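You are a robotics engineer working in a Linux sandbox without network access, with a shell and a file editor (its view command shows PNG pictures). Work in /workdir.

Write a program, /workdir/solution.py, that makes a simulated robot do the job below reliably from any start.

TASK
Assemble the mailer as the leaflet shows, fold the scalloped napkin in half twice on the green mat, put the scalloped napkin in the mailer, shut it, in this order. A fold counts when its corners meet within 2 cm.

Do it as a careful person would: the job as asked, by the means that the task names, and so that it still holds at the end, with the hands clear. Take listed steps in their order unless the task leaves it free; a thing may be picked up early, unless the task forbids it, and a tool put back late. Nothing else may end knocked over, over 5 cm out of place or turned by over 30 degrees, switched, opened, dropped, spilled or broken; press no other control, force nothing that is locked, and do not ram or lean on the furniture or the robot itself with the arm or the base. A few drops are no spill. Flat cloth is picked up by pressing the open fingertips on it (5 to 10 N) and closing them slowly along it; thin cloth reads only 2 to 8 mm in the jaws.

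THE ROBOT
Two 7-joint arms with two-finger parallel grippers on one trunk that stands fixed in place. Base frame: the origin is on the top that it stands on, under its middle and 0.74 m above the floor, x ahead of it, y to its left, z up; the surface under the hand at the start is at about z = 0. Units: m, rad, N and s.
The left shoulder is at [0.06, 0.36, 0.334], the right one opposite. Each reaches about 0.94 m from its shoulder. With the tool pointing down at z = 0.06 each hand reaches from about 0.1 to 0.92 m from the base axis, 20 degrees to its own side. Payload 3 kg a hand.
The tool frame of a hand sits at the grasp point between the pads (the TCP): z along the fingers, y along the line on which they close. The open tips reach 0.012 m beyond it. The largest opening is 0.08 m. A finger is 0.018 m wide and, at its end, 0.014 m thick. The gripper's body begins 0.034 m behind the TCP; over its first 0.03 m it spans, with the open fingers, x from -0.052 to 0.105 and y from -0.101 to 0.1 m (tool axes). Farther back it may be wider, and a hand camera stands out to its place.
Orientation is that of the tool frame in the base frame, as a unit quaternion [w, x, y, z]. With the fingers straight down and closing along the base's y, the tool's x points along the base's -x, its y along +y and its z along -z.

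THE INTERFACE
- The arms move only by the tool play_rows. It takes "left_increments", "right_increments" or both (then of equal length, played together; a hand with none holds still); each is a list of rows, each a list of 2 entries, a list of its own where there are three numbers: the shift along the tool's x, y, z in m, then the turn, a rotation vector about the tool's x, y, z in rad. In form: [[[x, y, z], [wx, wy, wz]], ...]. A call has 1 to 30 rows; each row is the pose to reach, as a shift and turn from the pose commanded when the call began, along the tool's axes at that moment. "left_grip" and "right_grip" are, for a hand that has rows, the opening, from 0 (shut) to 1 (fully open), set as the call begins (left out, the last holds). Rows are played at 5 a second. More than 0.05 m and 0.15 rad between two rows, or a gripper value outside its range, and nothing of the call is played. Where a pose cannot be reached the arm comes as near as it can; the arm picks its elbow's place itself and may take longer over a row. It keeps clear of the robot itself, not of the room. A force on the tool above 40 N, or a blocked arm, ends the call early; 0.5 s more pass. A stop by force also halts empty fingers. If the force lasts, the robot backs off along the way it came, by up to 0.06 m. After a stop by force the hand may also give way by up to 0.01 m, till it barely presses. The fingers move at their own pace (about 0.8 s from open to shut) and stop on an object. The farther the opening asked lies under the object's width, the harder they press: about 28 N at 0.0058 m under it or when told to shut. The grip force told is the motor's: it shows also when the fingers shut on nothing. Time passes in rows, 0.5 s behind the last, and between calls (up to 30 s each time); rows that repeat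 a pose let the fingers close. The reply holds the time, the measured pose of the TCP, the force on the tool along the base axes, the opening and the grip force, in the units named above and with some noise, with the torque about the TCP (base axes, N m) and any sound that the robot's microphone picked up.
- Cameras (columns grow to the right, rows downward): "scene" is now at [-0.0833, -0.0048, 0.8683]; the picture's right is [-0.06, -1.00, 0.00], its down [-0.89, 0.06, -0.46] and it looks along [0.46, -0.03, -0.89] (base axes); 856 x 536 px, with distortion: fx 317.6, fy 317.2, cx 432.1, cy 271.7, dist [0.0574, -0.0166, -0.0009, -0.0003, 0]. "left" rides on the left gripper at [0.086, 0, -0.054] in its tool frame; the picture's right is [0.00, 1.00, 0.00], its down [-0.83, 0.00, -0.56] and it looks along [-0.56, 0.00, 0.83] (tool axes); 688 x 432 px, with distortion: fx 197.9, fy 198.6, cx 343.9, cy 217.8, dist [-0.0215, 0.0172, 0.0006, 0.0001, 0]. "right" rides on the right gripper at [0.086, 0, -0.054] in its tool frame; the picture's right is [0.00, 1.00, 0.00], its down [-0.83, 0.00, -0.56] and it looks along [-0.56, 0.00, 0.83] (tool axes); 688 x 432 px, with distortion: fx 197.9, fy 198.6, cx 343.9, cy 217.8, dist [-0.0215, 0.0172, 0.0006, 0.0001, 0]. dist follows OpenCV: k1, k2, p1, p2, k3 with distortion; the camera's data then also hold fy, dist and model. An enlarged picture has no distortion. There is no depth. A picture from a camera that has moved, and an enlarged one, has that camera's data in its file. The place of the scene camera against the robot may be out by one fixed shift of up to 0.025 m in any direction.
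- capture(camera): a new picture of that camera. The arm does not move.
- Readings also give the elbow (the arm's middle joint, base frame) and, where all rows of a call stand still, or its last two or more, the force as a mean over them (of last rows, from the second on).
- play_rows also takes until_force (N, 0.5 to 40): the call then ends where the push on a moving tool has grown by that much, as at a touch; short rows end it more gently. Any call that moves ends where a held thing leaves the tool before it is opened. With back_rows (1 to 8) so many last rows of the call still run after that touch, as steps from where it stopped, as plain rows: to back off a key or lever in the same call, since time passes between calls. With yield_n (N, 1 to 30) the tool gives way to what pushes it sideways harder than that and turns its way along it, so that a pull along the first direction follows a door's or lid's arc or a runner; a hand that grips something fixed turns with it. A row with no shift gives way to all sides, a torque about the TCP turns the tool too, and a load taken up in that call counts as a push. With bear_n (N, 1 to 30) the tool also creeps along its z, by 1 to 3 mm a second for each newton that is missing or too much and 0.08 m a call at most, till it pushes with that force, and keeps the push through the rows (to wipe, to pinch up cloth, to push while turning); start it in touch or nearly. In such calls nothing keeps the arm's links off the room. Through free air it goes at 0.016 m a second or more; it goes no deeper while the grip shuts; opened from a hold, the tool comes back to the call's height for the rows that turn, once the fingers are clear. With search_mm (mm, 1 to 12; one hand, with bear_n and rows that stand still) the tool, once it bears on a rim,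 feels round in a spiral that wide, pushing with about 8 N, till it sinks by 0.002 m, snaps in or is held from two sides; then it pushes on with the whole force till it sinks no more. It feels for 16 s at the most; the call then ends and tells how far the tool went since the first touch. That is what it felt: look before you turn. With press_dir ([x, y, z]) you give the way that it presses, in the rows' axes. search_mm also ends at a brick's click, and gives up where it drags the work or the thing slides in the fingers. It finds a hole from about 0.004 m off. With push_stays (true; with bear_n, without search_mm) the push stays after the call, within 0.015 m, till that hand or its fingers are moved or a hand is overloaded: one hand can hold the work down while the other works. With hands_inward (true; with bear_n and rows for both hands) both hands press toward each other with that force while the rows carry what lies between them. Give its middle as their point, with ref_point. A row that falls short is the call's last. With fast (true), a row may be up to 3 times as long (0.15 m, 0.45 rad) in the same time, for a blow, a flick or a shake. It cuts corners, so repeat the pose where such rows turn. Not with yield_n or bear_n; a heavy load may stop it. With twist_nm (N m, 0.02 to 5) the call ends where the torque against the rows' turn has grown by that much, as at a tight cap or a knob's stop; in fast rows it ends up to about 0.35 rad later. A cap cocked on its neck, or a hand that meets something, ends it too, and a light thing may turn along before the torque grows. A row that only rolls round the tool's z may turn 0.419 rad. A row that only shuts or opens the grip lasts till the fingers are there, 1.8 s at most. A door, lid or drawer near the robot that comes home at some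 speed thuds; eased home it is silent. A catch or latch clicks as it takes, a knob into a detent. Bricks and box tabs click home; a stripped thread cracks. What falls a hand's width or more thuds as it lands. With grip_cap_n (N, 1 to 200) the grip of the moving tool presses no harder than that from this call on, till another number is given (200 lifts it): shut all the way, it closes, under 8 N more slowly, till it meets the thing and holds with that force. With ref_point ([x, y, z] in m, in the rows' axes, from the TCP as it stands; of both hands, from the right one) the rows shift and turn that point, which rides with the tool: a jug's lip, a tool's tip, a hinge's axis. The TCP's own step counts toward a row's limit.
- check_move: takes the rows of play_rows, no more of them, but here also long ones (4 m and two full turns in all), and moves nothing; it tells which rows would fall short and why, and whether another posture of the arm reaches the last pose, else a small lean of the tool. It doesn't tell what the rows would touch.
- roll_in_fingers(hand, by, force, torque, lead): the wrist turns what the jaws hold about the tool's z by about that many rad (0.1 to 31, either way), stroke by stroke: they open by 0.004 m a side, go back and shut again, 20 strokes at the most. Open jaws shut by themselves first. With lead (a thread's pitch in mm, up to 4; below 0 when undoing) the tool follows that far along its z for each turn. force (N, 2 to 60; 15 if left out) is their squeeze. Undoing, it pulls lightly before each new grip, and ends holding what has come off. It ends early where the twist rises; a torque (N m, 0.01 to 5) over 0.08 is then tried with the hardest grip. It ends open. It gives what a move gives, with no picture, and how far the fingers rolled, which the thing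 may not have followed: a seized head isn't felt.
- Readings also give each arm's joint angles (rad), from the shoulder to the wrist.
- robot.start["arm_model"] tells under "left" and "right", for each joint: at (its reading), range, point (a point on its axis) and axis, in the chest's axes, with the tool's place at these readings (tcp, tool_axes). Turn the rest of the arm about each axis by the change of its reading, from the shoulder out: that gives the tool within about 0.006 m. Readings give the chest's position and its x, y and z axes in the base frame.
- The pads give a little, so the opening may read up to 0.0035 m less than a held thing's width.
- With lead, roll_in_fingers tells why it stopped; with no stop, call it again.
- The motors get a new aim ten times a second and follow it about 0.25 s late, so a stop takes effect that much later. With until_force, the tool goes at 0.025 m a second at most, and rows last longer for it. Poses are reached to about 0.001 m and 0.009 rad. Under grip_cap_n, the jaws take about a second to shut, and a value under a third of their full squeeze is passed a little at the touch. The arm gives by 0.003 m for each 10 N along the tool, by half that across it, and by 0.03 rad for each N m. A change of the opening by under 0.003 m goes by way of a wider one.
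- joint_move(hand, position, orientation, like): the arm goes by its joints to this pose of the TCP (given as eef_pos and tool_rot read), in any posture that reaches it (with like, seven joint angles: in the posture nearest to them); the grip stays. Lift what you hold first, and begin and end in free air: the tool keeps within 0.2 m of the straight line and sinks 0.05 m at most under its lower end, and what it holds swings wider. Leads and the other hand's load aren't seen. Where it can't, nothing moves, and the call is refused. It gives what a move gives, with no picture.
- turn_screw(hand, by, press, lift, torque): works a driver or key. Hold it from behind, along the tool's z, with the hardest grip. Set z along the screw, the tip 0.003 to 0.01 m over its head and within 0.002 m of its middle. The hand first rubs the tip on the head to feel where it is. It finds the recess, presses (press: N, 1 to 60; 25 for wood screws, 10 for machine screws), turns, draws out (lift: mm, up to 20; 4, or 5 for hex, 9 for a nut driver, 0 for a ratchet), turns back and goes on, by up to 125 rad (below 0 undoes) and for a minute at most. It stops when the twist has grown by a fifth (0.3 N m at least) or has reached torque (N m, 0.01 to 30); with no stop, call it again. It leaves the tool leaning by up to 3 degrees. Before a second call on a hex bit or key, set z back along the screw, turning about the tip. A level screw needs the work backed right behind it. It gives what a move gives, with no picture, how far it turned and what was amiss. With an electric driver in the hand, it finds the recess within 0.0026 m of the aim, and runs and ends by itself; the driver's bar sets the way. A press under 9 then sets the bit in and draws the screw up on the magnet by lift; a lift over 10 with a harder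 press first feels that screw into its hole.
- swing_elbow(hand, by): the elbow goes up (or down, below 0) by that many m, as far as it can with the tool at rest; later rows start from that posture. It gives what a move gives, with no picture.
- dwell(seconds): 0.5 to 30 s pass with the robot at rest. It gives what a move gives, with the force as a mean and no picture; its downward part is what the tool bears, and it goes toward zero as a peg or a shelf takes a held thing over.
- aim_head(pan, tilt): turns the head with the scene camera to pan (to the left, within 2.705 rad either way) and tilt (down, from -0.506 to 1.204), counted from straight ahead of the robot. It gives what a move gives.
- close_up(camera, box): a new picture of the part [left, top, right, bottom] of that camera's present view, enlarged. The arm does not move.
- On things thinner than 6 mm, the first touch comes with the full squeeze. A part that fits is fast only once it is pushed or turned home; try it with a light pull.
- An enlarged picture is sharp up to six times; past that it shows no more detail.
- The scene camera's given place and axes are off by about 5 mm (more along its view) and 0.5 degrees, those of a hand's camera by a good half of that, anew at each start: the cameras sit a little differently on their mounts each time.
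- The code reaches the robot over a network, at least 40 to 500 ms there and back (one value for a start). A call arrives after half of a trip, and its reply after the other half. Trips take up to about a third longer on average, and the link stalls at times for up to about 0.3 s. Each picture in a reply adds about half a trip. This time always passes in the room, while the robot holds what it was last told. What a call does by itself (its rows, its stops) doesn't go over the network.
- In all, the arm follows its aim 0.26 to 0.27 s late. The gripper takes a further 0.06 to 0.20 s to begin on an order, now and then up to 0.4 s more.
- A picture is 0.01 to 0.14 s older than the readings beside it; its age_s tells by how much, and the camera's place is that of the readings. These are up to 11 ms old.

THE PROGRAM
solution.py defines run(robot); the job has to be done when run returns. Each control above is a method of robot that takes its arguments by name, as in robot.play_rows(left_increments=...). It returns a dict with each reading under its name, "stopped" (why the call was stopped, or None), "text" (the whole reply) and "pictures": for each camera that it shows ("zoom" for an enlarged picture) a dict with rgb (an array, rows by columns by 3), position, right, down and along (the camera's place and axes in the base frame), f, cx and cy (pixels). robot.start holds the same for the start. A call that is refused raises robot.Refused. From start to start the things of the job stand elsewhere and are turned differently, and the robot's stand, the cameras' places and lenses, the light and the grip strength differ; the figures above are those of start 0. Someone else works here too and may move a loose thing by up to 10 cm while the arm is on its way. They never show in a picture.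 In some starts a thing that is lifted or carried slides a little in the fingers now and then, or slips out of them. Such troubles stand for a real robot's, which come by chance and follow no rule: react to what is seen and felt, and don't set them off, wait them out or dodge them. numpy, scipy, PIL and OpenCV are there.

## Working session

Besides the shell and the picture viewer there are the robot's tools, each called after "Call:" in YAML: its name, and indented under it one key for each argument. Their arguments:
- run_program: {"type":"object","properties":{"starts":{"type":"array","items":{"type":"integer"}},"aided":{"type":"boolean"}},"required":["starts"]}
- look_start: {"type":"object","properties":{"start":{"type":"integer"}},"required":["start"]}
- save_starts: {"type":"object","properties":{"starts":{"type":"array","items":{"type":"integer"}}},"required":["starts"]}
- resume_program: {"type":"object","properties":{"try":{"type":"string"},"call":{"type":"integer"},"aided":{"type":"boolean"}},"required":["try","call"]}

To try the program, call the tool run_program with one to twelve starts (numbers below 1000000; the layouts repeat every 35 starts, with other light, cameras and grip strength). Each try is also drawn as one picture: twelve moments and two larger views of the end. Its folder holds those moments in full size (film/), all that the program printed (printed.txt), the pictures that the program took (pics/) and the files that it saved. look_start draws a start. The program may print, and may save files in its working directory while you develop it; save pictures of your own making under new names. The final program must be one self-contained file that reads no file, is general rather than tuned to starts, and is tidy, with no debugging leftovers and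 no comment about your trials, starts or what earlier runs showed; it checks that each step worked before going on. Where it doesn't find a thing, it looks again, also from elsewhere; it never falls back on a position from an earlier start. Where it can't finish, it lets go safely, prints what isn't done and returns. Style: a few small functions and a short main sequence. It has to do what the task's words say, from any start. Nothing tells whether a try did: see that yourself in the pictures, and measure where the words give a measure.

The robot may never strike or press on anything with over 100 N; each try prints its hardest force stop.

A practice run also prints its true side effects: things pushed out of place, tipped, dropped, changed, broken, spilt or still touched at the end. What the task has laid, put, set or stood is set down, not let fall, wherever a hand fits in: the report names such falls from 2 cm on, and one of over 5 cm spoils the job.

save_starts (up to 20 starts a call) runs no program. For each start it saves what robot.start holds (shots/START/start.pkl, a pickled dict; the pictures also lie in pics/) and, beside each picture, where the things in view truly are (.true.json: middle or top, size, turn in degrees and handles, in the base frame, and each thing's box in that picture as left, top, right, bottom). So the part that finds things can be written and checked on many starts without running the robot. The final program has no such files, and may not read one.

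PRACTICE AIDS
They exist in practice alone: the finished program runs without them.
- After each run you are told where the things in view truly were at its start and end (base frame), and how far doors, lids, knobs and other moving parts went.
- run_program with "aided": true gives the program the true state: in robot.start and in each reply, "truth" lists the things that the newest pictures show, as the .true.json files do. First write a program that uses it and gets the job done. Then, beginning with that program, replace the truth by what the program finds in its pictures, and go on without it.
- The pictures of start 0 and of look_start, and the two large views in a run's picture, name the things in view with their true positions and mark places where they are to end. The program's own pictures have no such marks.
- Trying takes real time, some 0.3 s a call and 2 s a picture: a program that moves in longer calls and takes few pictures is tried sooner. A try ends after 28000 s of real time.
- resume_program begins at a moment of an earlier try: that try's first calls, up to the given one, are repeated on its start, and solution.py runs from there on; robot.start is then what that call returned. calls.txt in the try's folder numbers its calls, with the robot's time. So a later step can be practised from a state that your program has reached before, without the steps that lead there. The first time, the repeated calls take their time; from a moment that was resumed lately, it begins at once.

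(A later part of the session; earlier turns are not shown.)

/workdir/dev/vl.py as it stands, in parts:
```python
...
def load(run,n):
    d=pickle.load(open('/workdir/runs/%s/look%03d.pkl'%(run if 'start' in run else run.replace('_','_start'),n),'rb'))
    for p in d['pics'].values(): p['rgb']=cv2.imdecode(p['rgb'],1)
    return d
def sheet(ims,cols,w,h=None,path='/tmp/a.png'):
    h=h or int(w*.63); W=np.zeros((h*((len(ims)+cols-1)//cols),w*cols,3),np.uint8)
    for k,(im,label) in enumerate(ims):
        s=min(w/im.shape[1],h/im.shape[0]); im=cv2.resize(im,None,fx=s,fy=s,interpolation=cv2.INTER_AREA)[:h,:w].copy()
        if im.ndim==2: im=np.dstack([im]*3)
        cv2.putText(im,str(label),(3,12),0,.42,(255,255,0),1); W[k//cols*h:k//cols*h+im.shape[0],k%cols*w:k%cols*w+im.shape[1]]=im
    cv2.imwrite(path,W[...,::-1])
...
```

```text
truly, at the start (base frame, m): mailer middle [0.241, -0.179, 0.002], turned -144.0 degrees; scalloped napkin middle [0.366, 0.279, 0.003], its own corners [[0.237, 0.401, 0.004], [0.243, 0.156, 0.004], [0.49, 0.161, 0.004], [0.484, 0.405, 0.004]], 100% lying open; green mat top [0.37, 0.28, 0.003], turned -90.0 degrees; mailer inside top [0.244, -0.182, 0.003], turned -144.0 degrees; mailer leaflet middle [0.637, 0.284, 0.133], turned -89.0 degrees; mailer left back ear middle [0.414, -0.188, 0.002], turned to 0.0 degrees (shut 90.0, open 0.0); mailer left lid wing middle [0.458, -0.299, 0.002], turned to 0.0 degrees (shut 90.0, open 0.0); mailer left inner wall middle [0.384, -0.075, 0.002], turned to 0.0 degrees (shut 90.0, open 0.0); round seal middle [0.437, 0.575, 0.05], turned -90.0 degrees; mailer left wall top middle [0.362, -0.091, 0.002], turned to 0.0 degrees (shut 90.0, open 0.0); seal block middle [0.465, 0.575, 0.025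], turned -90.0 degrees; mailer left outer wall middle [0.34, -0.107, 0.002], turned to 0.0 degrees (shut 90.0, open 0.0); mailer lid middle [0.371, -0.356, 0.002], turned to 0.0 degrees (shut 90.0, open 0.0); mailer back wall middle [0.306, -0.268, 0.002], turned to -0.0 degrees (shut 90.0, open 0.0); mailer tuck flap middle [0.433, -0.441, 0.002], turned to 0.0 degrees (shut 90.0, open 0.0); mailer left front ear middle [0.285, -0.012, 0.002], turned to -0.0 degrees (shut 90.0, open 0.0)
truly, at the end (base frame, m): mailer middle [0.241, -0.179, 0.002], turned -144.0 degrees; scalloped napkin middle [0.382, 0.237, 0.01], its own corners [[0.438, 0.187, 0.009], [0.424, 0.172, 0.004], [0.425, 0.165, 0.007], [0.426, 0.177, 0.013]], 24% lying open; green mat top [0.37, 0.28, 0.003], turned -90.0 degrees; mailer inside top [0.244, -0.182, 0.003], turned -144.0 degrees; mailer leaflet middle [0.637, 0.284, 0.133], turned -89.0 degrees; round seal middle [0.437, 0.575, 0.05], turned -90.0 degrees; seal block middle [0.465, 0.575, 0.025], turned -90.0 degrees; mailer left front ear middle [0.285, -0.012, 0.002], turned to -0.0 degrees (shut 90.0, open 0.0); teal hemmed napkin middle [0.294, 0.586, 0.002], its own corners [[0.229, 0.643, 0.001], [0.228, 0.638, 0.002], [0.233, 0.639, 0.003], [0.234, 0.641, 0.003]], 27% lying open; mailer left inner wall middle [0.384, -0.075, 0.002], turned to 0.0 degrees (shut 90.0, open 0.0); purple hemmed napkin middle [0.454, 0.731, 0.002], its own corners [[0.391, 0.791, 0.001], [0.39, 0.785, 0.002], [0.395, 0.786, 0.003], [0.395, 0.788, 0.003]], 27% lying open; mailer left wall top middle [0.362, -0.091, 0.002], turned to 0.0 degrees (shut 90.0, open 0.0); green hemmed napkin middle [0.289, 0.746, 0.002], its own corners [[0.231, 0.81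, 0.001], [0.229, 0.804, 0.002], [0.234, 0.805, 0.003], [0.235, 0.807, 0.003]], 27% lying open; mailer left outer wall middle [0.34, -0.107, 0.002], turned to 0.0 degrees (shut 90.0, open 0.0); mailer front wall middle [0.176, -0.09, 0.002], turned to 0.0 degrees (shut 90.0, open 0.0)
truly, parts that move: mailer left back ear turns from 90 (shut) to 0 (open) degrees: 0 at the start, 0 to 0 on the way, 0 at the end; mailer left lid wing turns from 90 (shut) to 0 (open) degrees: 0 at the start, 0 to 0 on the way, 0 at the end; mailer left inner wall turns from 90 (shut) to 0 (open) degrees: 0 at the start, 0 to 0 on the way, 0 at the end; mailer left wall top turns from 90 (shut) to 0 (open) degrees: 0 at the start, 0 to 0 on the way, 0 at the end; mailer left outer wall turns from 90 (shut) to 0 (open) degrees: 0 at the start, 0 to 0 on the way, 0 at the end; mailer lid turns from 90 (shut) to 0 (open) degrees: 0 at the start, 0 to 0 on the way, 0 at the end; mailer back wall turns from 90 (shut) to 0 (open) degrees: -0 at the start, -0 to -0 on the way, -0 at the end; mailer tuck flap turns from 90 (shut) to 0 (open) degrees: 0 at the start, 0 to 0 on the way, 0 at the end
mat err [1. 1.] leaflet [-6.  2.] skew [-23.439   8.132  -1.492] 31s

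#28 size[258,256] spread[6,5] yaw2 true[[-249,252],[-250,7],[-3,4],[-2,248]] span349 rw1.9 elbow [0.14 0.1  0.51] lw1.7 
#65 size[126,262] spread[6,8] yaw2 true[[-2,253],[-4,8],[-4,4],[-4,249]] span249 elbow [0.16 0.1  0.5 ] lw2.6 
#93 size[134,143] spread[11,2] yaw-1 true[[-8,13],[-5,8],[-5,4],[-10,11]] span9 
#98 size[137,144] spread[10,4] yaw-1 true[[-9,10],[-6,5],[-6,1],[-11,8]] span9 (1, 0.05, 0.044, 2.0, 0.028) rw2.4 
#123 size[136,145] spread[18,8] yaw-5 true[[-4,20],[-3,9],[-6,2],[-10,10]] span18 (1, 0.05, 0.044, 2.0, 0.028) rw2.8 
#150 size[132,140] spread[17,-3] yaw-5 true[[1,19],[-7,8],[-6,3],[-6,12]] span17 (1, 0.05, 0.044, 2.0, 0.01) rw2.5 
#171 size[134,141] spread[22,-2] yaw-10 true[[3,24],[-6,10],[-5,3],[-6,14]] span23 (1, 0.05, 0.044, 2.0, 0.01) rw2.6 stops

start 10: the program ran to its end; ended at 32 s after 25 calls; force stops 0; side effects: none; picture: runs/068_start10/film.png
truly, at the start (base frame, m): mailer middle [0.39, -0.248, 0.002], turned 137.0 degrees; scalloped napkin middle [0.366, 0.179, 0.003], its own corners [[0.237, 0.301, 0.004], [0.243, 0.056, 0.004], [0.49, 0.061, 0.004], [0.484, 0.305, 0.004]], 100% lying open; green mat top [0.37, 0.18, 0.003], turned -90.0 degrees; mailer inside top [0.388, -0.251, 0.003], turned 137.0 degrees; mailer leaflet middle [0.634, 0.227, 0.133], turned -87.0 degrees; mailer left outer wall middle [0.479, -0.332, 0.002], turned to 0.0 degrees (shut 90.0, open 0.0); mailer left wall top middle [0.499, -0.351, 0.002], turned to 0.0 degrees (shut 90.0, open 0.0); mailer left inner wall middle [0.519, -0.37, 0.002], turned to 0.0 degrees (shut 90.0, open 0.0); mailer left front ear middle [0.563, -0.261, 0.002], turned to -0.0 degrees (shut 90.0, open 0.0); mailer front wall middle [0.466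, -0.168, 0.002], turned to 0.0 degrees (shut 90.0, open 0.0); mailer left back ear middle [0.412, -0.42, 0.002], turned to 0.0 degrees (shut 90.0, open 0.0); mailer back wall middle [0.314, -0.329, 0.002], turned to -0.0 degrees (shut 90.0, open 0.0); mailer right outer wall middle [0.301, -0.164, 0.002], turned to 0.0 degrees (shut 90.0, open 0.0); seal block middle [0.465, 0.475, 0.025], turned -90.0 degrees; round seal middle [0.437, 0.475, 0.05], turned -90.0 degrees; mailer right front ear middle [0.368, -0.077, 0.002], turned to -0.0 degrees (shut 90.0, open 0.0)
truly, at the end (base frame, m): mailer middle [0.39, -0.248, 0.002], turned 137.0 degrees; scalloped napkin middle [0.366, 0.179, 0.003], its own corners [[0.237, 0.301, 0.004], [0.243, 0.056, 0.004], [0.49, 0.061, 0.004], [0.484, 0.305, 0.004]], 100% lying open; green mat top [0.37, 0.18, 0.003], turned -90.0 degrees; mailer inside top [0.388, -0.251, 0.003], turned 137.0 degrees; mailer back wall middle [0.314, -0.329, 0.002], turned to -0.0 degrees (shut 90.0, open 0.0); mailer left outer wall middle [0.479, -0.332, 0.002], turned to 0.0 degrees (shut 90.0, open 0.0); mailer right outer wall middle [0.301, -0.164, 0.002], turned to 0.0 degrees (shut 90.0, open 0.0); mailer front wall middle [0.466, -0.168, 0.002], turned to 0.0 degrees (shut 90.0, open 0.0); mailer left wall top middle [0.499, -0.351, 0.002], turned to 0.0 degrees (shut 90.0, open 0.0); mailer right wall top middle [0.282, -0.145, 0.002], turned to 0.0 degrees (shut 90.0, open 0.0); mailer left back ear middle [0.412, -0.42, 0.002], turned to 0.0 degrees (shut 90.0, open 0.0); mailer right back ear middle [0.218, -0.236, 0.002], turned to 0.0 degrees (shut 90.0, open 0.0); mailer left inner wall middle [0.519, -0.37, 0.002], turned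 to 0.0 degrees (shut 90.0, open 0.0); mailer right inner wall middle [0.262, -0.127, 0.002], turned to 0.0 degrees (shut 90.0, open 0.0); mailer lid middle [0.24, -0.408, 0.002], turned to 0.0 degrees (shut 90.0, open 0.0); mailer left front ear middle [0.563, -0.261, 0.002], turned to -0.0 degrees (shut 90.0, open 0.0)
truly, parts that move: mailer left outer wall turns from 90 (shut) to 0 (open) degrees: 0 at the start, 0 to 0 on the way, 0 at the end; mailer left wall top turns from 90 (shut) to 0 (open) degrees: 0 at the start, 0 to 0 on the way, 0 at the end; mailer left inner wall turns from 90 (shut) to 0 (open) degrees: 0 at the start, 0 to 0 on the way, 0 at the end; mailer left front ear turns from 90 (shut) to 0 (open) degrees: -0 at the start, -0 to -0 on the way, -0 at the end; mailer front wall turns from 90 (shut) to 0 (open) degrees: 0 at the start, 0 to 0 on the way, 0 at the end; mailer left back ear turns from 90 (shut) to 0 (open) degrees: 0 at the start, 0 to 0 on the way, 0 at the end; mailer back wall turns from 90 (shut) to 0 (open) degrees: -0 at the start, -0 to -0 on the way, -0 at the end; mailer right outer wall turns from 90 (shut) to 0 (open) degrees: 0 at the start, 0 to 0 on the way, 0 at the end
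mat err [ 3. -1.] leaflet [-1. -1.] skew [ 7.092 10.12  -1.572] 31s

FAILED the right hand has no clear way
stops

start 27: the program ran to its end; ended at 279 s after 178 calls; force stops 0; side effects: none; picture: runs/068_start27/film.png
truly, at the start (base frame, m): mailer middle [0.336, -0.11, 0.002], turned 179.0 degrees; scalloped napkin middle [0.366, 0.229, 0.003], its own corners [[0.238, 0.35, 0.004], [0.243, 0.106, 0.004], [0.49, 0.11, 0.004], [0.484, 0.355, 0.004]], 100% lying open; green mat top [0.37, 0.23, 0.003], turned -90.0 degrees; mailer inside top [0.336, -0.114, 0.003], turned 179.0 degrees; mailer left inner wall middle [0.513, -0.113, 0.002], turned to 0.0 degrees (shut 90.0, open 0.0); mailer leaflet middle [0.64, 0.265, 0.133], turned -89.0 degrees; mailer left wall top middle [0.486, -0.113, 0.002], turned to 0.0 degrees (shut 90.0, open 0.0); mailer left back ear middle [0.468, -0.222, 0.002], turned to 0.0 degrees (shut 90.0, open 0.0); mailer left outer wall middle [0.458, -0.112, 0.002], turned to 0.0 degrees (shut 90.0, open 0.0); round seal middle [0.437, 0.525, 0.05], turned -90.0 degrees; seal block middle [0.465, 0.525, 0.025], turned -90.0 degrees; mailer left front ear middle [0.472, -0.003, 0.002], turned to -0.0 degrees (shut 90.0, open 0.0); mailer left lid wing middle [0.436, -0.337, 0.002], turned to 0.0 degrees (shut 90.0, open 0.0); mailer back wall middle [0.334, -0.221, 0.002], turned to -0.0 degrees (shut 90.0, open 0.0); mailer lid middle [0.332, -0.33, 0.002], turned to 0.0 degrees (shut 90.0, open 0.0); mailer front wall middle [0.338, 0.0, 0.002], turned to 0.0 degrees (shut 90.0, open 0.0)
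truly, at the end (base frame, m): mailer middle [0.336, -0.11, 0.002], turned 179.0 degrees; scalloped napkin middle [0.398, 0.182, 0.015], its own corners [[0.452, 0.131, 0.019], [0.438, 0.165, 0.004], [0.449, 0.119, 0.004], [0.455, 0.128, 0.006]], 20% lying open; green mat top [0.37, 0.23, 0.003], turned -90.0 degrees; mailer inside top [0.336, -0.114, 0.003], turned 179.0 degrees; round seal middle [0.437, 0.525, 0.05], turned -90.0 degrees; mailer leaflet middle [0.64, 0.265, 0.133], turned -89.0 degrees; seal block middle [0.465, 0.525, 0.025], turned -90.0 degrees; mailer front wall middle [0.338, 0.0, 0.002], turned to 0.0 degrees (shut 90.0, open 0.0); teal hemmed napkin middle [0.295, 0.535, 0.002], its own corners [[0.229, 0.593, 0.001], [0.228, 0.588, 0.002], [0.233, 0.588, 0.003], [0.234, 0.591, 0.003]], 27% lying open; mailer left front ear middle [0.472, -0.003, 0.002], turned to -0.0 degrees (shut 90.0, open 0.0); mailer right front ear middle [0.204, 0.001, 0.002], turned to -0.0 degrees (shut 90.0, open 0.0); purple hemmed napkin middle [0.455, 0.68, 0.002], its own corners [[0.391, 0.741, 0.001], [0.39, 0.735, 0.002], [0.395, 0.736, 0.003], [0.396, 0.738, 0.003]], 27% lying open; green hemmed napkin middle [0.29, 0.696, 0.002], its own corners [[0.231, 0.76, 0.001], [0.229, 0.754, 0.002], [0.234, 0.755, 0.003], [0.235, 0.757, 0.003]], 27% lying open; mailer left outer wall middle [0.458, -0.112, 0.002], turned to 0.0 degrees (shut 90.0, open 0.0); mailer left wall top middle [0.486, -0.113, 0.002], turned to 0.0 degrees (shut 90.0, open 0.0); mailer left inner wall middle [0.513, -0.113, 0.002], turned to 0.0 degrees (shut 90.0, open 0.0)
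truly, parts that move: mailer left inner wall turns from 90 (shut) to 0 (open) degrees: 0 at the start, 0 to 0 on the way, 0 at the end; mailer left wall top turns from 90 (shut) to 0 (open) degrees: 0 at the start, 0 to 0 on the way, 0 at the end; mailer left back ear turns from 90 (shut) to 0 (open) degrees: 0 at the start, 0 to 0 on the way, 0 at the end; mailer left outer wall turns from 90 (shut) to 0 (open) degrees: 0 at the start, 0 to 0 on the way, 0 at the end; mailer left front ear turns from 90 (shut) to 0 (open) degrees: -0 at the start, -0 to -0 on the way, -0 at the end; mailer left lid wing turns from 90 (shut) to 0 (open) degrees: 0 at the start, 0 to 0 on the way, 0 at the end; mailer back wall turns from 90 (shut) to 0 (open) degrees: -0 at the start, -0 to -0 on the way, -0 at the end; mailer lid turns from 90 (shut) to 0 (open) degrees: 0 at the start, 0 to 0 on the way, 0 at the end
mat err [ 1. -1.] leaflet [-9.  5.] skew [-7.006 19.309  2.71 ] 29s

#28 size[258,257] spread[7,6] yaw1 true[[-252,249],[-252,5],[-5,3],[-6,248]] span348 rw1.9 elbow [0.11 0.1  0.53] lw1.5 
#67 size[126,261] spread[7,7] yaw1 true[[-6,257],[-3,12],[-5,5],[-4,250]] span252 elbow [0.14 0.11 0.52] lw2.7 
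#96 size[136,142] spread[12,3] yaw-4 true[[-17,6],[-3,17],[-8,6],[-12,9]] span18 
#101 size[136,143] spread[12,3] yaw-5 true[[-14,6],[0,18],[-5,6],[-9,9]] span18 (-1, 0.05, 0.044, 2.0, 0.01) rw6.3 
#128 size[132,149] spread[2,-8] yaw-0 true[[-9,0],[-12,29],[-8,-9],[-5,-4]] span38 (1, 0.03, 0.044, 2.0, 0.02) rw2.6 
#151 size[133,144] spread[9,1] yaw-3 true[[-15,12],[-20,39],[-15,3],[-10,9]] span37 (1, 0.03, 0.044, 2.0, 0.02) rw3.3 
#178 size[114,136] spread[10,-5] yaw1 true[[-12,9],[-26,43],[-16,-3],[-9,6]] span47 stops

start 4: the program ran to its end; ended at 27 s after 25 calls; force stops 0; side effects: none; picture: runs/068_start4/film.png
truly, at the start (base frame, m): mailer middle [0.274, -0.28, 0.002], turned -156.0 degrees; scalloped napkin middle [0.316, 0.129, 0.003], its own corners [[0.187, 0.251, 0.004], [0.193, 0.006, 0.004], [0.44, 0.011, 0.004], [0.434, 0.255, 0.004]], 100% lying open; green mat top [0.32, 0.13, 0.003], turned -90.0 degrees; mailer inside top [0.275, -0.283, 0.003], turned -156.0 degrees; mailer leaflet middle [0.594, 0.118, 0.133], turned -89.0 degrees; mailer left lid wing middle [0.46, -0.443, 0.002], turned to 0.0 degrees (shut 90.0, open 0.0); mailer left back ear middle [0.44, -0.325, 0.002], turned to 0.0 degrees (shut 90.0, open 0.0); mailer left inner wall middle [0.435, -0.208, 0.002], turned to 0.0 degrees (shut 90.0, open 0.0); mailer left wall top middle [0.411, -0.219, 0.002], turned to 0.0 degrees (shut 90.0, open 0.0); mailer lid middle [0.362, -0.48, 0.002], turned to 0.0 degrees (shut 90.0, open 0.0); mailer left outer wall middle [0.386, -0.23, 0.002], turned to 0.0 degrees (shut 90.0, open 0.0); mailer back wall middle [0.318, -0.381, 0.002], turned to -0.0 degrees (shut 90.0, open 0.0); mailer tuck flap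 middle [0.405, -0.577, 0.002], turned to 0.0 degrees (shut 90.0, open 0.0); mailer left front ear middle [0.352, -0.125, 0.002], turned to -0.0 degrees (shut 90.0, open 0.0); mailer right lid wing middle [0.269, -0.528, 0.002], turned to 0.0 degrees (shut 90.0, open 0.0)
truly, at the end (base frame, m): mailer middle [0.274, -0.28, 0.002], turned -156.0 degrees; scalloped napkin middle [0.316, 0.129, 0.003], its own corners [[0.187, 0.251, 0.004], [0.193, 0.006, 0.004], [0.44, 0.011, 0.004], [0.434, 0.255, 0.004]], 100% lying open; green mat top [0.32, 0.13, 0.003], turned -90.0 degrees; mailer inside top [0.275, -0.283, 0.003], turned -156.0 degrees; mailer back wall middle [0.318, -0.381, 0.002], turned to -0.0 degrees (shut 90.0, open 0.0); mailer left outer wall middle [0.386, -0.23, 0.002], turned to 0.0 degrees (shut 90.0, open 0.0); mailer right outer wall middle [0.162, -0.329, 0.002], turned to 0.0 degrees (shut 90.0, open 0.0); mailer front wall middle [0.229, -0.179, 0.002], turned to 0.0 degrees (shut 90.0, open 0.0); mailer left wall top middle [0.411, -0.219, 0.002], turned to 0.0 degrees (shut 90.0, open 0.0); mailer right wall top middle [0.137, -0.34, 0.002], turned to 0.0 degrees (shut 90.0, open 0.0); mailer left back ear middle [0.44, -0.325, 0.002], turned to 0.0 degrees (shut 90.0, open 0.0); mailer right back ear middle [0.195, -0.434, 0.002], turned to 0.0 degrees (shut 90.0, open 0.0); mailer left inner wall middle [0.435, -0.208, 0.002], turned to 0.0 degrees (shut 90.0, open 0.0); mailer right inner wall middle [0.112, -0.351, 0.002], turned to 0.0 degrees (shut 90.0, open 0.0); mailer lid middle [0.362, -0.48, 0.002], turned to 0.0 degrees (shut 90.0, open 0.0); mailer left front ear middle [0.352, -0.125, 0.002], turned to -0.0 degrees (shut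 90.0, open 0.0)
truly, parts that move: mailer left lid wing turns from 90 (shut) to 0 (open) degrees: 0 at the start, 0 to 0 on the way, 0 at the end; mailer left back ear turns from 90 (shut) to 0 (open) degrees: 0 at the start, 0 to 0 on the way, 0 at the end; mailer left inner wall turns from 90 (shut) to 0 (open) degrees: 0 at the start, 0 to 0 on the way, 0 at the end; mailer left wall top turns from 90 (shut) to 0 (open) degrees: 0 at the start, 0 to 0 on the way, 0 at the end; mailer lid turns from 90 (shut) to 0 (open) degrees: 0 at the start, 0 to 0 on the way, 0 at the end; mailer left outer wall turns from 90 (shut) to 0 (open) degrees: 0 at the start, 0 to 0 on the way, 0 at the end; mailer back wall turns from 90 (shut) to 0 (open) degrees: -0 at the start, -0 to -0 on the way, -0 at the end; mailer tuck flap turns from 90 (shut) to 0 (open) degrees: 0 at the start, 0 to 0 on the way, 0 at the end
mat err [1. 1.] leaflet [-13.  -2.] skew [-7.393 -7.155  9.987] 26s

FAILED the right hand has no clear way
stops

start 6: the program ran to its end; ended at 28 s after 25 calls; force stops 0; side effects: none; picture: runs/068_start6/film.png
truly, at the start (base frame, m): mailer middle [0.263, -0.292, 0.002], turned 84.0 degrees; scalloped napkin middle [0.316, 0.079, 0.003], its own corners [[0.188, 0.2, 0.004], [0.193, -0.044, 0.004], [0.44, -0.04, 0.004], [0.434, 0.205, 0.004]], 100% lying open; green mat top [0.32, 0.08, 0.003], turned -90.0 degrees; mailer inside top [0.259, -0.292, 0.003], turned 84.0 degrees; mailer leaflet middle [0.599, 0.01, 0.133], turned -90.0 degrees; mailer front wall middle [0.373, -0.304, 0.002], turned to 0.0 degrees (shut 90.0, open 0.0); mailer left front ear middle [0.358, -0.437, 0.002], turned to -0.0 degrees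 (shut 90.0, open 0.0); mailer right front ear middle [0.386, -0.171, 0.002], turned to -0.0 degrees (shut 90.0, open 0.0); mailer left outer wall middle [0.25, -0.414, 0.002], turned to 0.0 degrees (shut 90.0, open 0.0); mailer right inner wall middle [0.281, -0.117, 0.002], turned to 0.0 degrees (shut 90.0, open 0.0); mailer left wall top middle [0.247, -0.442, 0.002], turned to 0.0 degrees (shut 90.0, open 0.0); mailer right wall top middle [0.279, -0.143, 0.002], turned to 0.0 degrees (shut 90.0, open 0.0); mailer left inner wall middle [0.245, -0.468, 0.002], turned to 0.0 degrees (shut 90.0, open 0.0); mailer right outer wall middle [0.276, -0.171, 0.002], turned to 0.0 degrees (shut 90.0, open 0.0); mailer back wall middle [0.153, -0.281, 0.002], turned to -0.0 degrees (shut 90.0, open 0.0)
truly, at the end (base frame, m): mailer middle [0.263, -0.292, 0.002], turned 84.0 degrees; scalloped napkin middle [0.316, 0.079, 0.003], its own corners [[0.188, 0.2, 0.004], [0.193, -0.044, 0.004], [0.44, -0.04, 0.004], [0.434, 0.205, 0.004]], 100% lying open; green mat top [0.32, 0.08, 0.003], turned -90.0 degrees; mailer inside top [0.259, -0.292, 0.003], turned 84.0 degrees; mailer front wall middle [0.373, -0.304, 0.002], turned to 0.0 degrees (shut 90.0, open 0.0); mailer right outer wall middle [0.276, -0.171, 0.002], turned to 0.0 degrees (shut 90.0, open 0.0); mailer left outer wall middle [0.25, -0.414, 0.002], turned to 0.0 degrees (shut 90.0, open 0.0); mailer right front ear middle [0.386, -0.171, 0.002], turned to -0.0 degrees (shut 90.0, open 0.0); mailer right wall top middle [0.279, -0.143, 0.002], turned to 0.0 degrees (shut 90.0, open 0.0); mailer back wall middle [0.153, -0.281, 0.002], turned to -0.0 degrees (shut 90.0, open 0.0); mailer left front ear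 middle [0.358, -0.437, 0.002], turned to -0.0 degrees (shut 90.0, open 0.0); mailer left wall top middle [0.247, -0.442, 0.002], turned to 0.0 degrees (shut 90.0, open 0.0); mailer right inner wall middle [0.281, -0.117, 0.002], turned to 0.0 degrees (shut 90.0, open 0.0); mailer left inner wall middle [0.245, -0.468, 0.002], turned to 0.0 degrees (shut 90.0, open 0.0); mailer right back ear middle [0.168, -0.148, 0.002], turned to 0.0 degrees (shut 90.0, open 0.0); mailer left back ear middle [0.14, -0.414, 0.002], turned to 0.0 degrees (shut 90.0, open 0.0)
truly, parts that move: mailer front wall turns from 90 (shut) to 0 (open) degrees: 0 at the start, 0 to 0 on the way, 0 at the end; mailer left front ear turns from 90 (shut) to 0 (open) degrees: -0 at the start, -0 to -0 on the way, -0 at the end; mailer right front ear turns from 90 (shut) to 0 (open) degrees: -0 at the start, -0 to -0 on the way, -0 at the end; mailer left outer wall turns from 90 (shut) to 0 (open) degrees: 0 at the start, 0 to 0 on the way, 0 at the end; mailer right inner wall turns from 90 (shut) to 0 (open) degrees: 0 at the start, 0 to 0 on the way, 0 at the end; mailer left wall top turns from 90 (shut) to 0 (open) degrees: 0 at the start, 0 to 0 on the way, 0 at the end; mailer right wall top turns from 90 (shut) to 0 (open) degrees: 0 at the start, 0 to 0 on the way, 0 at the end; mailer left inner wall turns from 90 (shut) to 0 (open) degrees: 0 at the start, 0 to 0 on the way, 0 at the end
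mat err [1. 1.] leaflet [-18.   0.] skew [-10.158  15.236   1.325] 28s

FAILED the right hand has no clear way
stops

start 7: the program ran to its end; ended at 29 s after 25 calls; force stops 0; side effects: none; picture: runs/068_start7/film.png
truly, at the start (base frame, m): mailer middle [0.352, -0.278, 0.002], turned 118.0 degrees; scalloped napkin middle [0.316, 0.129, 0.003], its own corners [[0.187, 0.251, 0.004], [0.193, 0.006, 0.004], [0.44, 0.011, 0.004], [0.434, 0.255, 0.004]], 100% lying open; green mat top [0.32, 0.13, 0.003], turned -90.0 degrees; mailer inside top [0.348, -0.28, 0.003], turned 118.0 degrees; mailer leaflet middle [0.582, 0.169, 0.133], turned -87.0 degrees; mailer left front ear middle [0.511, -0.345, 0.002], turned to -0.0 degrees (shut 90.0, open 0.0); mailer left outer wall middle [0.41, -0.386, 0.002], turned to 0.0 degrees (shut 90.0, open 0.0); mailer left wall top middle [0.422, -0.41, 0.002], turned to 0.0 degrees (shut 90.0, open 0.0); mailer left inner wall middle [0.435, -0.434, 0.002], turned to 0.0 degrees (shut 90.0, open 0.0); mailer front wall middle [0.449, -0.226, 0.002], turned to 0.0 degrees (shut 90.0, open 0.0); mailer left back ear middle [0.318, -0.447, 0.002], turned to 0.0 degrees (shut 90.0, open 0.0); mailer back wall middle [0.254, -0.33, 0.002], turned to -0.0 degrees (shut 90.0, open 0.0); mailer right front ear middle [0.386, -0.108, 0.002], turned to -0.0 degrees (shut 90.0, open 0.0); mailer right outer wall middle [0.295, -0.17, 0.002], turned to 0.0 degrees (shut 90.0, open 0.0); round seal middle [0.387, 0.425, 0.05], turned -90.0 degrees; seal block middle [0.415, 0.425, 0.025], turned -90.0 degrees
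truly, at the end (base frame, m): mailer middle [0.352, -0.278, 0.002], turned 118.0 degrees; scalloped napkin middle [0.316, 0.129, 0.003], its own corners [[0.187, 0.251, 0.004], [0.193, 0.006, 0.004], [0.44, 0.011, 0.004], [0.434, 0.255, 0.004]], 100% lying open; green mat top [0.32, 0.13, 0.003], turned -90.0 degrees; mailer inside top [0.348, -0.28, 0.003], turned 118.0 degrees; mailer back wall middle [0.254, -0.33, 0.002], turned to -0.0 degrees (shut 90.0, open 0.0); mailer right outer wall middle [0.295, -0.17, 0.002], turned to 0.0 degrees (shut 90.0, open 0.0); mailer left outer wall middle [0.41, -0.386, 0.002], turned to 0.0 degrees (shut 90.0, open 0.0); mailer front wall middle [0.449, -0.226, 0.002], turned to 0.0 degrees (shut 90.0, open 0.0); mailer right wall top middle [0.282, -0.146, 0.002], turned to 0.0 degrees (shut 90.0, open 0.0); mailer left wall top middle [0.422, -0.41, 0.002], turned to 0.0 degrees (shut 90.0, open 0.0); mailer right back ear middle [0.193, -0.211, 0.002], turned to 0.0 degrees (shut 90.0, open 0.0); mailer left back ear middle [0.318, -0.447, 0.002], turned to 0.0 degrees (shut 90.0, open 0.0); mailer right inner wall middle [0.269, -0.122, 0.002], turned to 0.0 degrees (shut 90.0, open 0.0); mailer left inner wall middle [0.435, -0.434, 0.002], turned to 0.0 degrees (shut 90.0, open 0.0); mailer lid middle [0.158, -0.381, 0.002], turned to 0.0 degrees (shut 90.0, open 0.0); mailer right front ear middle [0.386, -0.108, 0.002], turned to -0.0 degrees (shut 90.0, open 0.0)
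truly, parts that move: mailer left front ear turns from 90 (shut) to 0 (open) degrees: -0 at the start, -0 to -0 on the way, -0 at the end; mailer left outer wall turns from 90 (shut) to 0 (open) degrees: 0 at the start, 0 to 0 on the way, 0 at the end; mailer left wall top turns from 90 (shut) to 0 (open) degrees: 0 at the start, 0 to 0 on the way, 0 at the end; mailer left inner wall turns from 90 (shut) to 0 (open) degrees: 0 at the start, 0 to 0 on the way, 0 at the end; mailer front wall turns from 90 (shut) to 0 (open) degrees: 0 at the start, 0 to 0 on the way, 0 at the end; mailer left back ear turns from 90 (shut) to 0 (open) degrees: 0 at the start, 0 to 0 on the way, 0 at the end; mailer back wall turns from 90 (shut) to 0 (open) degrees: -0 at the start, -0 to -0 on the way, -0 at the end; mailer right front ear turns from 90 (shut) to 0 (open) degrees: -0 at the start, -0 to -0 on the way, -0 at the end
mat err [-1.  1.] leaflet [-3.  1.] skew [-2.462 -3.688  9.565] 29s

FAILED the right hand has no clear way
stops

start 20: the program ran to its end; ended at 31 s after 27 calls; force stops 0; side effects: none; picture: runs/068_start20/film.png
truly, at the start (base frame, m): mailer middle [0.293, -0.359, 0.002], turned -87.0 degrees; scalloped napkin middle [0.316, 0.029, 0.003], its own corners [[0.188, 0.151, 0.004], [0.194, -0.094, 0.004], [0.44, -0.089, 0.004], [0.434, 0.155, 0.004]], 100% lying open; green mat top [0.32, 0.03, 0.003], turned -90.0 degrees; mailer inside top [0.297, -0.358, 0.003], turned -87.0 degrees; mailer leaflet middle [0.595, 0.052, 0.133], turned -90.0 degrees; mailer right back ear middle [0.409, -0.487, 0.002], turned to 0.0 degrees (shut 90.0, open 0.0); mailer right lid wing middle [0.523, -0.451, 0.002], turned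 to 0.0 degrees (shut 90.0, open 0.0); mailer back wall middle [0.403, -0.353, 0.002], turned to -0.0 degrees (shut 90.0, open 0.0); mailer right outer wall middle [0.299, -0.481, 0.002], turned to 0.0 degrees (shut 90.0, open 0.0); mailer right wall top middle [0.301, -0.508, 0.002], turned to 0.0 degrees (shut 90.0, open 0.0); mailer lid middle [0.512, -0.347, 0.002], turned to 0.0 degrees (shut 90.0, open 0.0); mailer right inner wall middle [0.302, -0.535, 0.002], turned to 0.0 degrees (shut 90.0, open 0.0); mailer left lid wing middle [0.512, -0.242, 0.002], turned to 0.0 degrees (shut 90.0, open 0.0); mailer left back ear middle [0.395, -0.219, 0.002], turned to 0.0 degrees (shut 90.0, open 0.0); mailer tuck flap middle [0.617, -0.342, 0.002], turned to 0.0 degrees (shut 90.0, open 0.0); mailer left inner wall middle [0.284, -0.182, 0.002], turned to 0.0 degrees (shut 90.0, open 0.0)
truly, at the end (base frame, m): mailer middle [0.293, -0.359, 0.002], turned -87.0 degrees; scalloped napkin middle [0.316, 0.029, 0.003], its own corners [[0.188, 0.151, 0.004], [0.194, -0.094, 0.004], [0.44, -0.089, 0.004], [0.434, 0.155, 0.004]], 100% lying open; green mat top [0.32, 0.03, 0.003], turned -90.0 degrees; mailer inside top [0.297, -0.358, 0.003], turned -87.0 degrees; mailer back wall middle [0.403, -0.353, 0.002], turned to -0.0 degrees (shut 90.0, open 0.0); mailer right outer wall middle [0.299, -0.481, 0.002], turned to 0.0 degrees (shut 90.0, open 0.0); mailer left outer wall middle [0.287, -0.236, 0.002], turned to 0.0 degrees (shut 90.0, open 0.0); mailer front wall middle [0.183, -0.364, 0.002], turned to 0.0 degrees (shut 90.0, open 0.0); mailer right wall top middle [0.301, -0.508, 0.002], turned to 0.0 degrees (shut 90.0, open 0.0); mailer left wall top middle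 [0.285, -0.209, 0.002], turned to 0.0 degrees (shut 90.0, open 0.0); mailer right back ear middle [0.409, -0.487, 0.002], turned to 0.0 degrees (shut 90.0, open 0.0); mailer left back ear middle [0.395, -0.219, 0.002], turned to 0.0 degrees (shut 90.0, open 0.0); mailer right inner wall middle [0.302, -0.535, 0.002], turned to 0.0 degrees (shut 90.0, open 0.0); mailer left inner wall middle [0.284, -0.182, 0.002], turned to 0.0 degrees (shut 90.0, open 0.0); mailer lid middle [0.512, -0.347, 0.002], turned to 0.0 degrees (shut 90.0, open 0.0); mailer right front ear middle [0.191, -0.498, 0.002], turned to -0.0 degrees (shut 90.0, open 0.0)
truly, parts that move: mailer right back ear turns from 90 (shut) to 0 (open) degrees: 0 at the start, 0 to 0 on the way, 0 at the end; mailer right lid wing turns from 90 (shut) to 0 (open) degrees: 0 at the start, 0 to 0 on the way, 0 at the end; mailer back wall turns from 90 (shut) to 0 (open) degrees: -0 at the start, -0 to -0 on the way, -0 at the end; mailer right outer wall turns from 90 (shut) to 0 (open) degrees: 0 at the start, 0 to 0 on the way, 0 at the end; mailer right wall top turns from 90 (shut) to 0 (open) degrees: 0 at the start, 0 to 0 on the way, 0 at the end; mailer lid turns from 90 (shut) to 0 (open) degrees: 0 at the start, 0 to 0 on the way, 0 at the end; mailer right inner wall turns from 90 (shut) to 0 (open) degrees: 0 at the start, 0 to 0 on the way, 0 at the end; mailer left lid wing turns from 90 (shut) to 0 (open) degrees: 0 at the start, 0 to 0 on the way, 0 at the end
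mat err [ 3. -1.] leaflet [-12.   0.] skew [ 8.344 12.841  6.278] 30s

FAILED the right hand has no clear way
stops
```

```bash
cd /workdir; cat runs/068_start0/log.txt | cut -c1-200; grep -h "look " runs/068_start*/log.txt | cut -c1-90 | awk '{print $2,$4,$6,$8,$10,$14}' | paste - - - - ; cat > dev/nw.py <<'EOF'
"""wrist napkin pictures: nw.py files"""
import sys; sys.path.insert(0,'/workdir/dev')
from vl import *
ims=[]
for f in sys.argv[1:]:
    d=pickle.load(open(f,'rb')); c,p,now=d['shots'][-1]; im=cv2.imdecode(p['rgb'],1); ims.append((im[40:300,194:494] if len(sys.argv)>5 else im,f[9:]))
sheet(ims,*((5,300,260) if len(sys.argv)>5 else (2,688,432)))
EOF
python3 dev/nw.py runs/068_start1/nap*.pkl runs/068_start8/nap*.pkl runs/068_start27/nap*.pkl runs/068_start22/nap*.pkl
```

```text
#1 1s _c:1  M=(413,-335,2,133,0) 
#2 5s _c:1  
#3 6s _c:1  
   look 1 pics 3 err -0.0,0.1,-0.1 share 0.99 doubt 3.8 moved 0 cpu 0.1   
#8 13s _c:1  
#9 14s _c:1  
   look 2 pics 3 err 0.4,-1.4,-0.1 share 0.99 doubt 0.8 moved 0 cpu 0.1   
#13 16s _c:1  
#14 20s _c:1  
#15 21s _c:1  
#16 24s _c:1  
#17 25s _c:1  
   look 3 pics 3 err 0.6,-1.2,-0.1 share 0.97 doubt 0.8 moved 1 cpu 0.1   
#21 30s _c:1  
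#22 31s _c:1  
   look 4 pics 3 err -0.1,-0.3,0.1 share 0.98 doubt 0.6 moved 1 cpu 0.1   
1 3 -0.0,0.1,-0.1 0.99 3.8 0.1	2 3 0.4,-1.4,-0.1 0.99 0.8 0.1	3 3 0.6,-1.2,-0.1 0.97 0.8 0.1	4 3 -0.1,-0.3,0.1 0.98 0.6 0.1
1 3 1.0,-2.2,-0.1 0.95 3.6 0.4	2 3 0.5,-1.0,-0.1 0.98 0.9 0.1	3 3 0.7,-0.8,-0.2 0.97 0.9 0.1	4 3 0.4,1.1,0.1 0.96 0.6 0.1
1 3 0.8,-1.8,-0.1 0.97 4.0 0.1	2 3 -0.4,0.8,-0.2 0.98 0.8 0.1	3 3 -0.4,0.7,-0.2 0.98 0.8 0.1	4 3 -0.0,-0.3,-0.2 0.98 0.6 0.1
1 3 2.3,-0.6,0.2 0.98 3.8 0.1	2 3 -0.9,-0.3,0.2 0.98 0.8 0.1	3 3 -1.0,-0.3,0.1 0.97 0.7 0.1	4 3 0.0,0.6,-0.0 0.97 0.5 0.1
1 3 -1.0,1.0,-0.0 0.98 3.3 0.1	2 3 0.7,-0.6,-0.1 0.97 0.8 0.1	3 3 1.3,-0.3,0.1 0.98 0.7 0.1	4 3 0.0,-0.1,0.0 0.98 0.6 0.1
1 3 -1.6,-0.5,0.0 0.98 3.7 0.1	2 3 -0.7,-1.2,0.0 0.95 0.9 0.1	3 3 -0.7,-1.2,-0.0 0.97 0.7 0.2	4 3 -1.1,1.1,0.1 0.97 0.6 0.1
1 3 1.0,0.4,-0.0 0.99 3.7 0.1	2 3 2.0,1.0,0.1 0.99 0.9 0.1	3 3 1.9,0.9,0.0 0.97 0.8 0.1	4 3 -0.2,0.1,-0.2 0.97 0.5 0.1
1 3 2.0,-1.8,-0.1 0.99 3.5 0.1	2 3 -0.6,-1.5,-0.1 0.97 0.8 0.1	3 3 -0.2,-1.3,-0.1 0.98 0.8 0.1	4 3 0.2,0.6,0.1 0.98 0.6 0.1
1 3 -1.3,2.9,0.2 0.98 3.7 0.1	2 3 1.1,0.2,0.1 0.97 0.8 0.1	3 3 1.1,0.3,0.1 0.99 0.7 0.1	4 3 -0.6,1.1,0.1 0.98 0.5 0.2
1 3 -0.4,0.8,0.0 0.95 3.5 0.1	2 3 -0.9,1.0,-0.0 0.95 1.1 0.1	3 3 -0.4,1.0,-0.1 0.96 0.8 0.1	4 3 0.4,0.1,-0.3 0.96 0.6 0.1
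1 3 -0.2,-0.9,-0.1 0.99 3.6 0.1	2 3 0.0,-1.1,-0.1 0.98 0.8 0.1	3 3 -0.1,-1.2,-0.2 0.97 0.8 0.1	4 3 -0.3,0.4,0.0 0.98 0.5 0.1
1 3 0.8,-0.9,-0.1 0.97 3.8 0.1	2 3 -1.5,-1.2,-0.1 0.97 0.8 0.1	3 3 -1.7,-1.7,-0.0 0.98 0.7 0.1	4 3 -0.2,-0.3,-0.0 0.98 0.5 0.1
```

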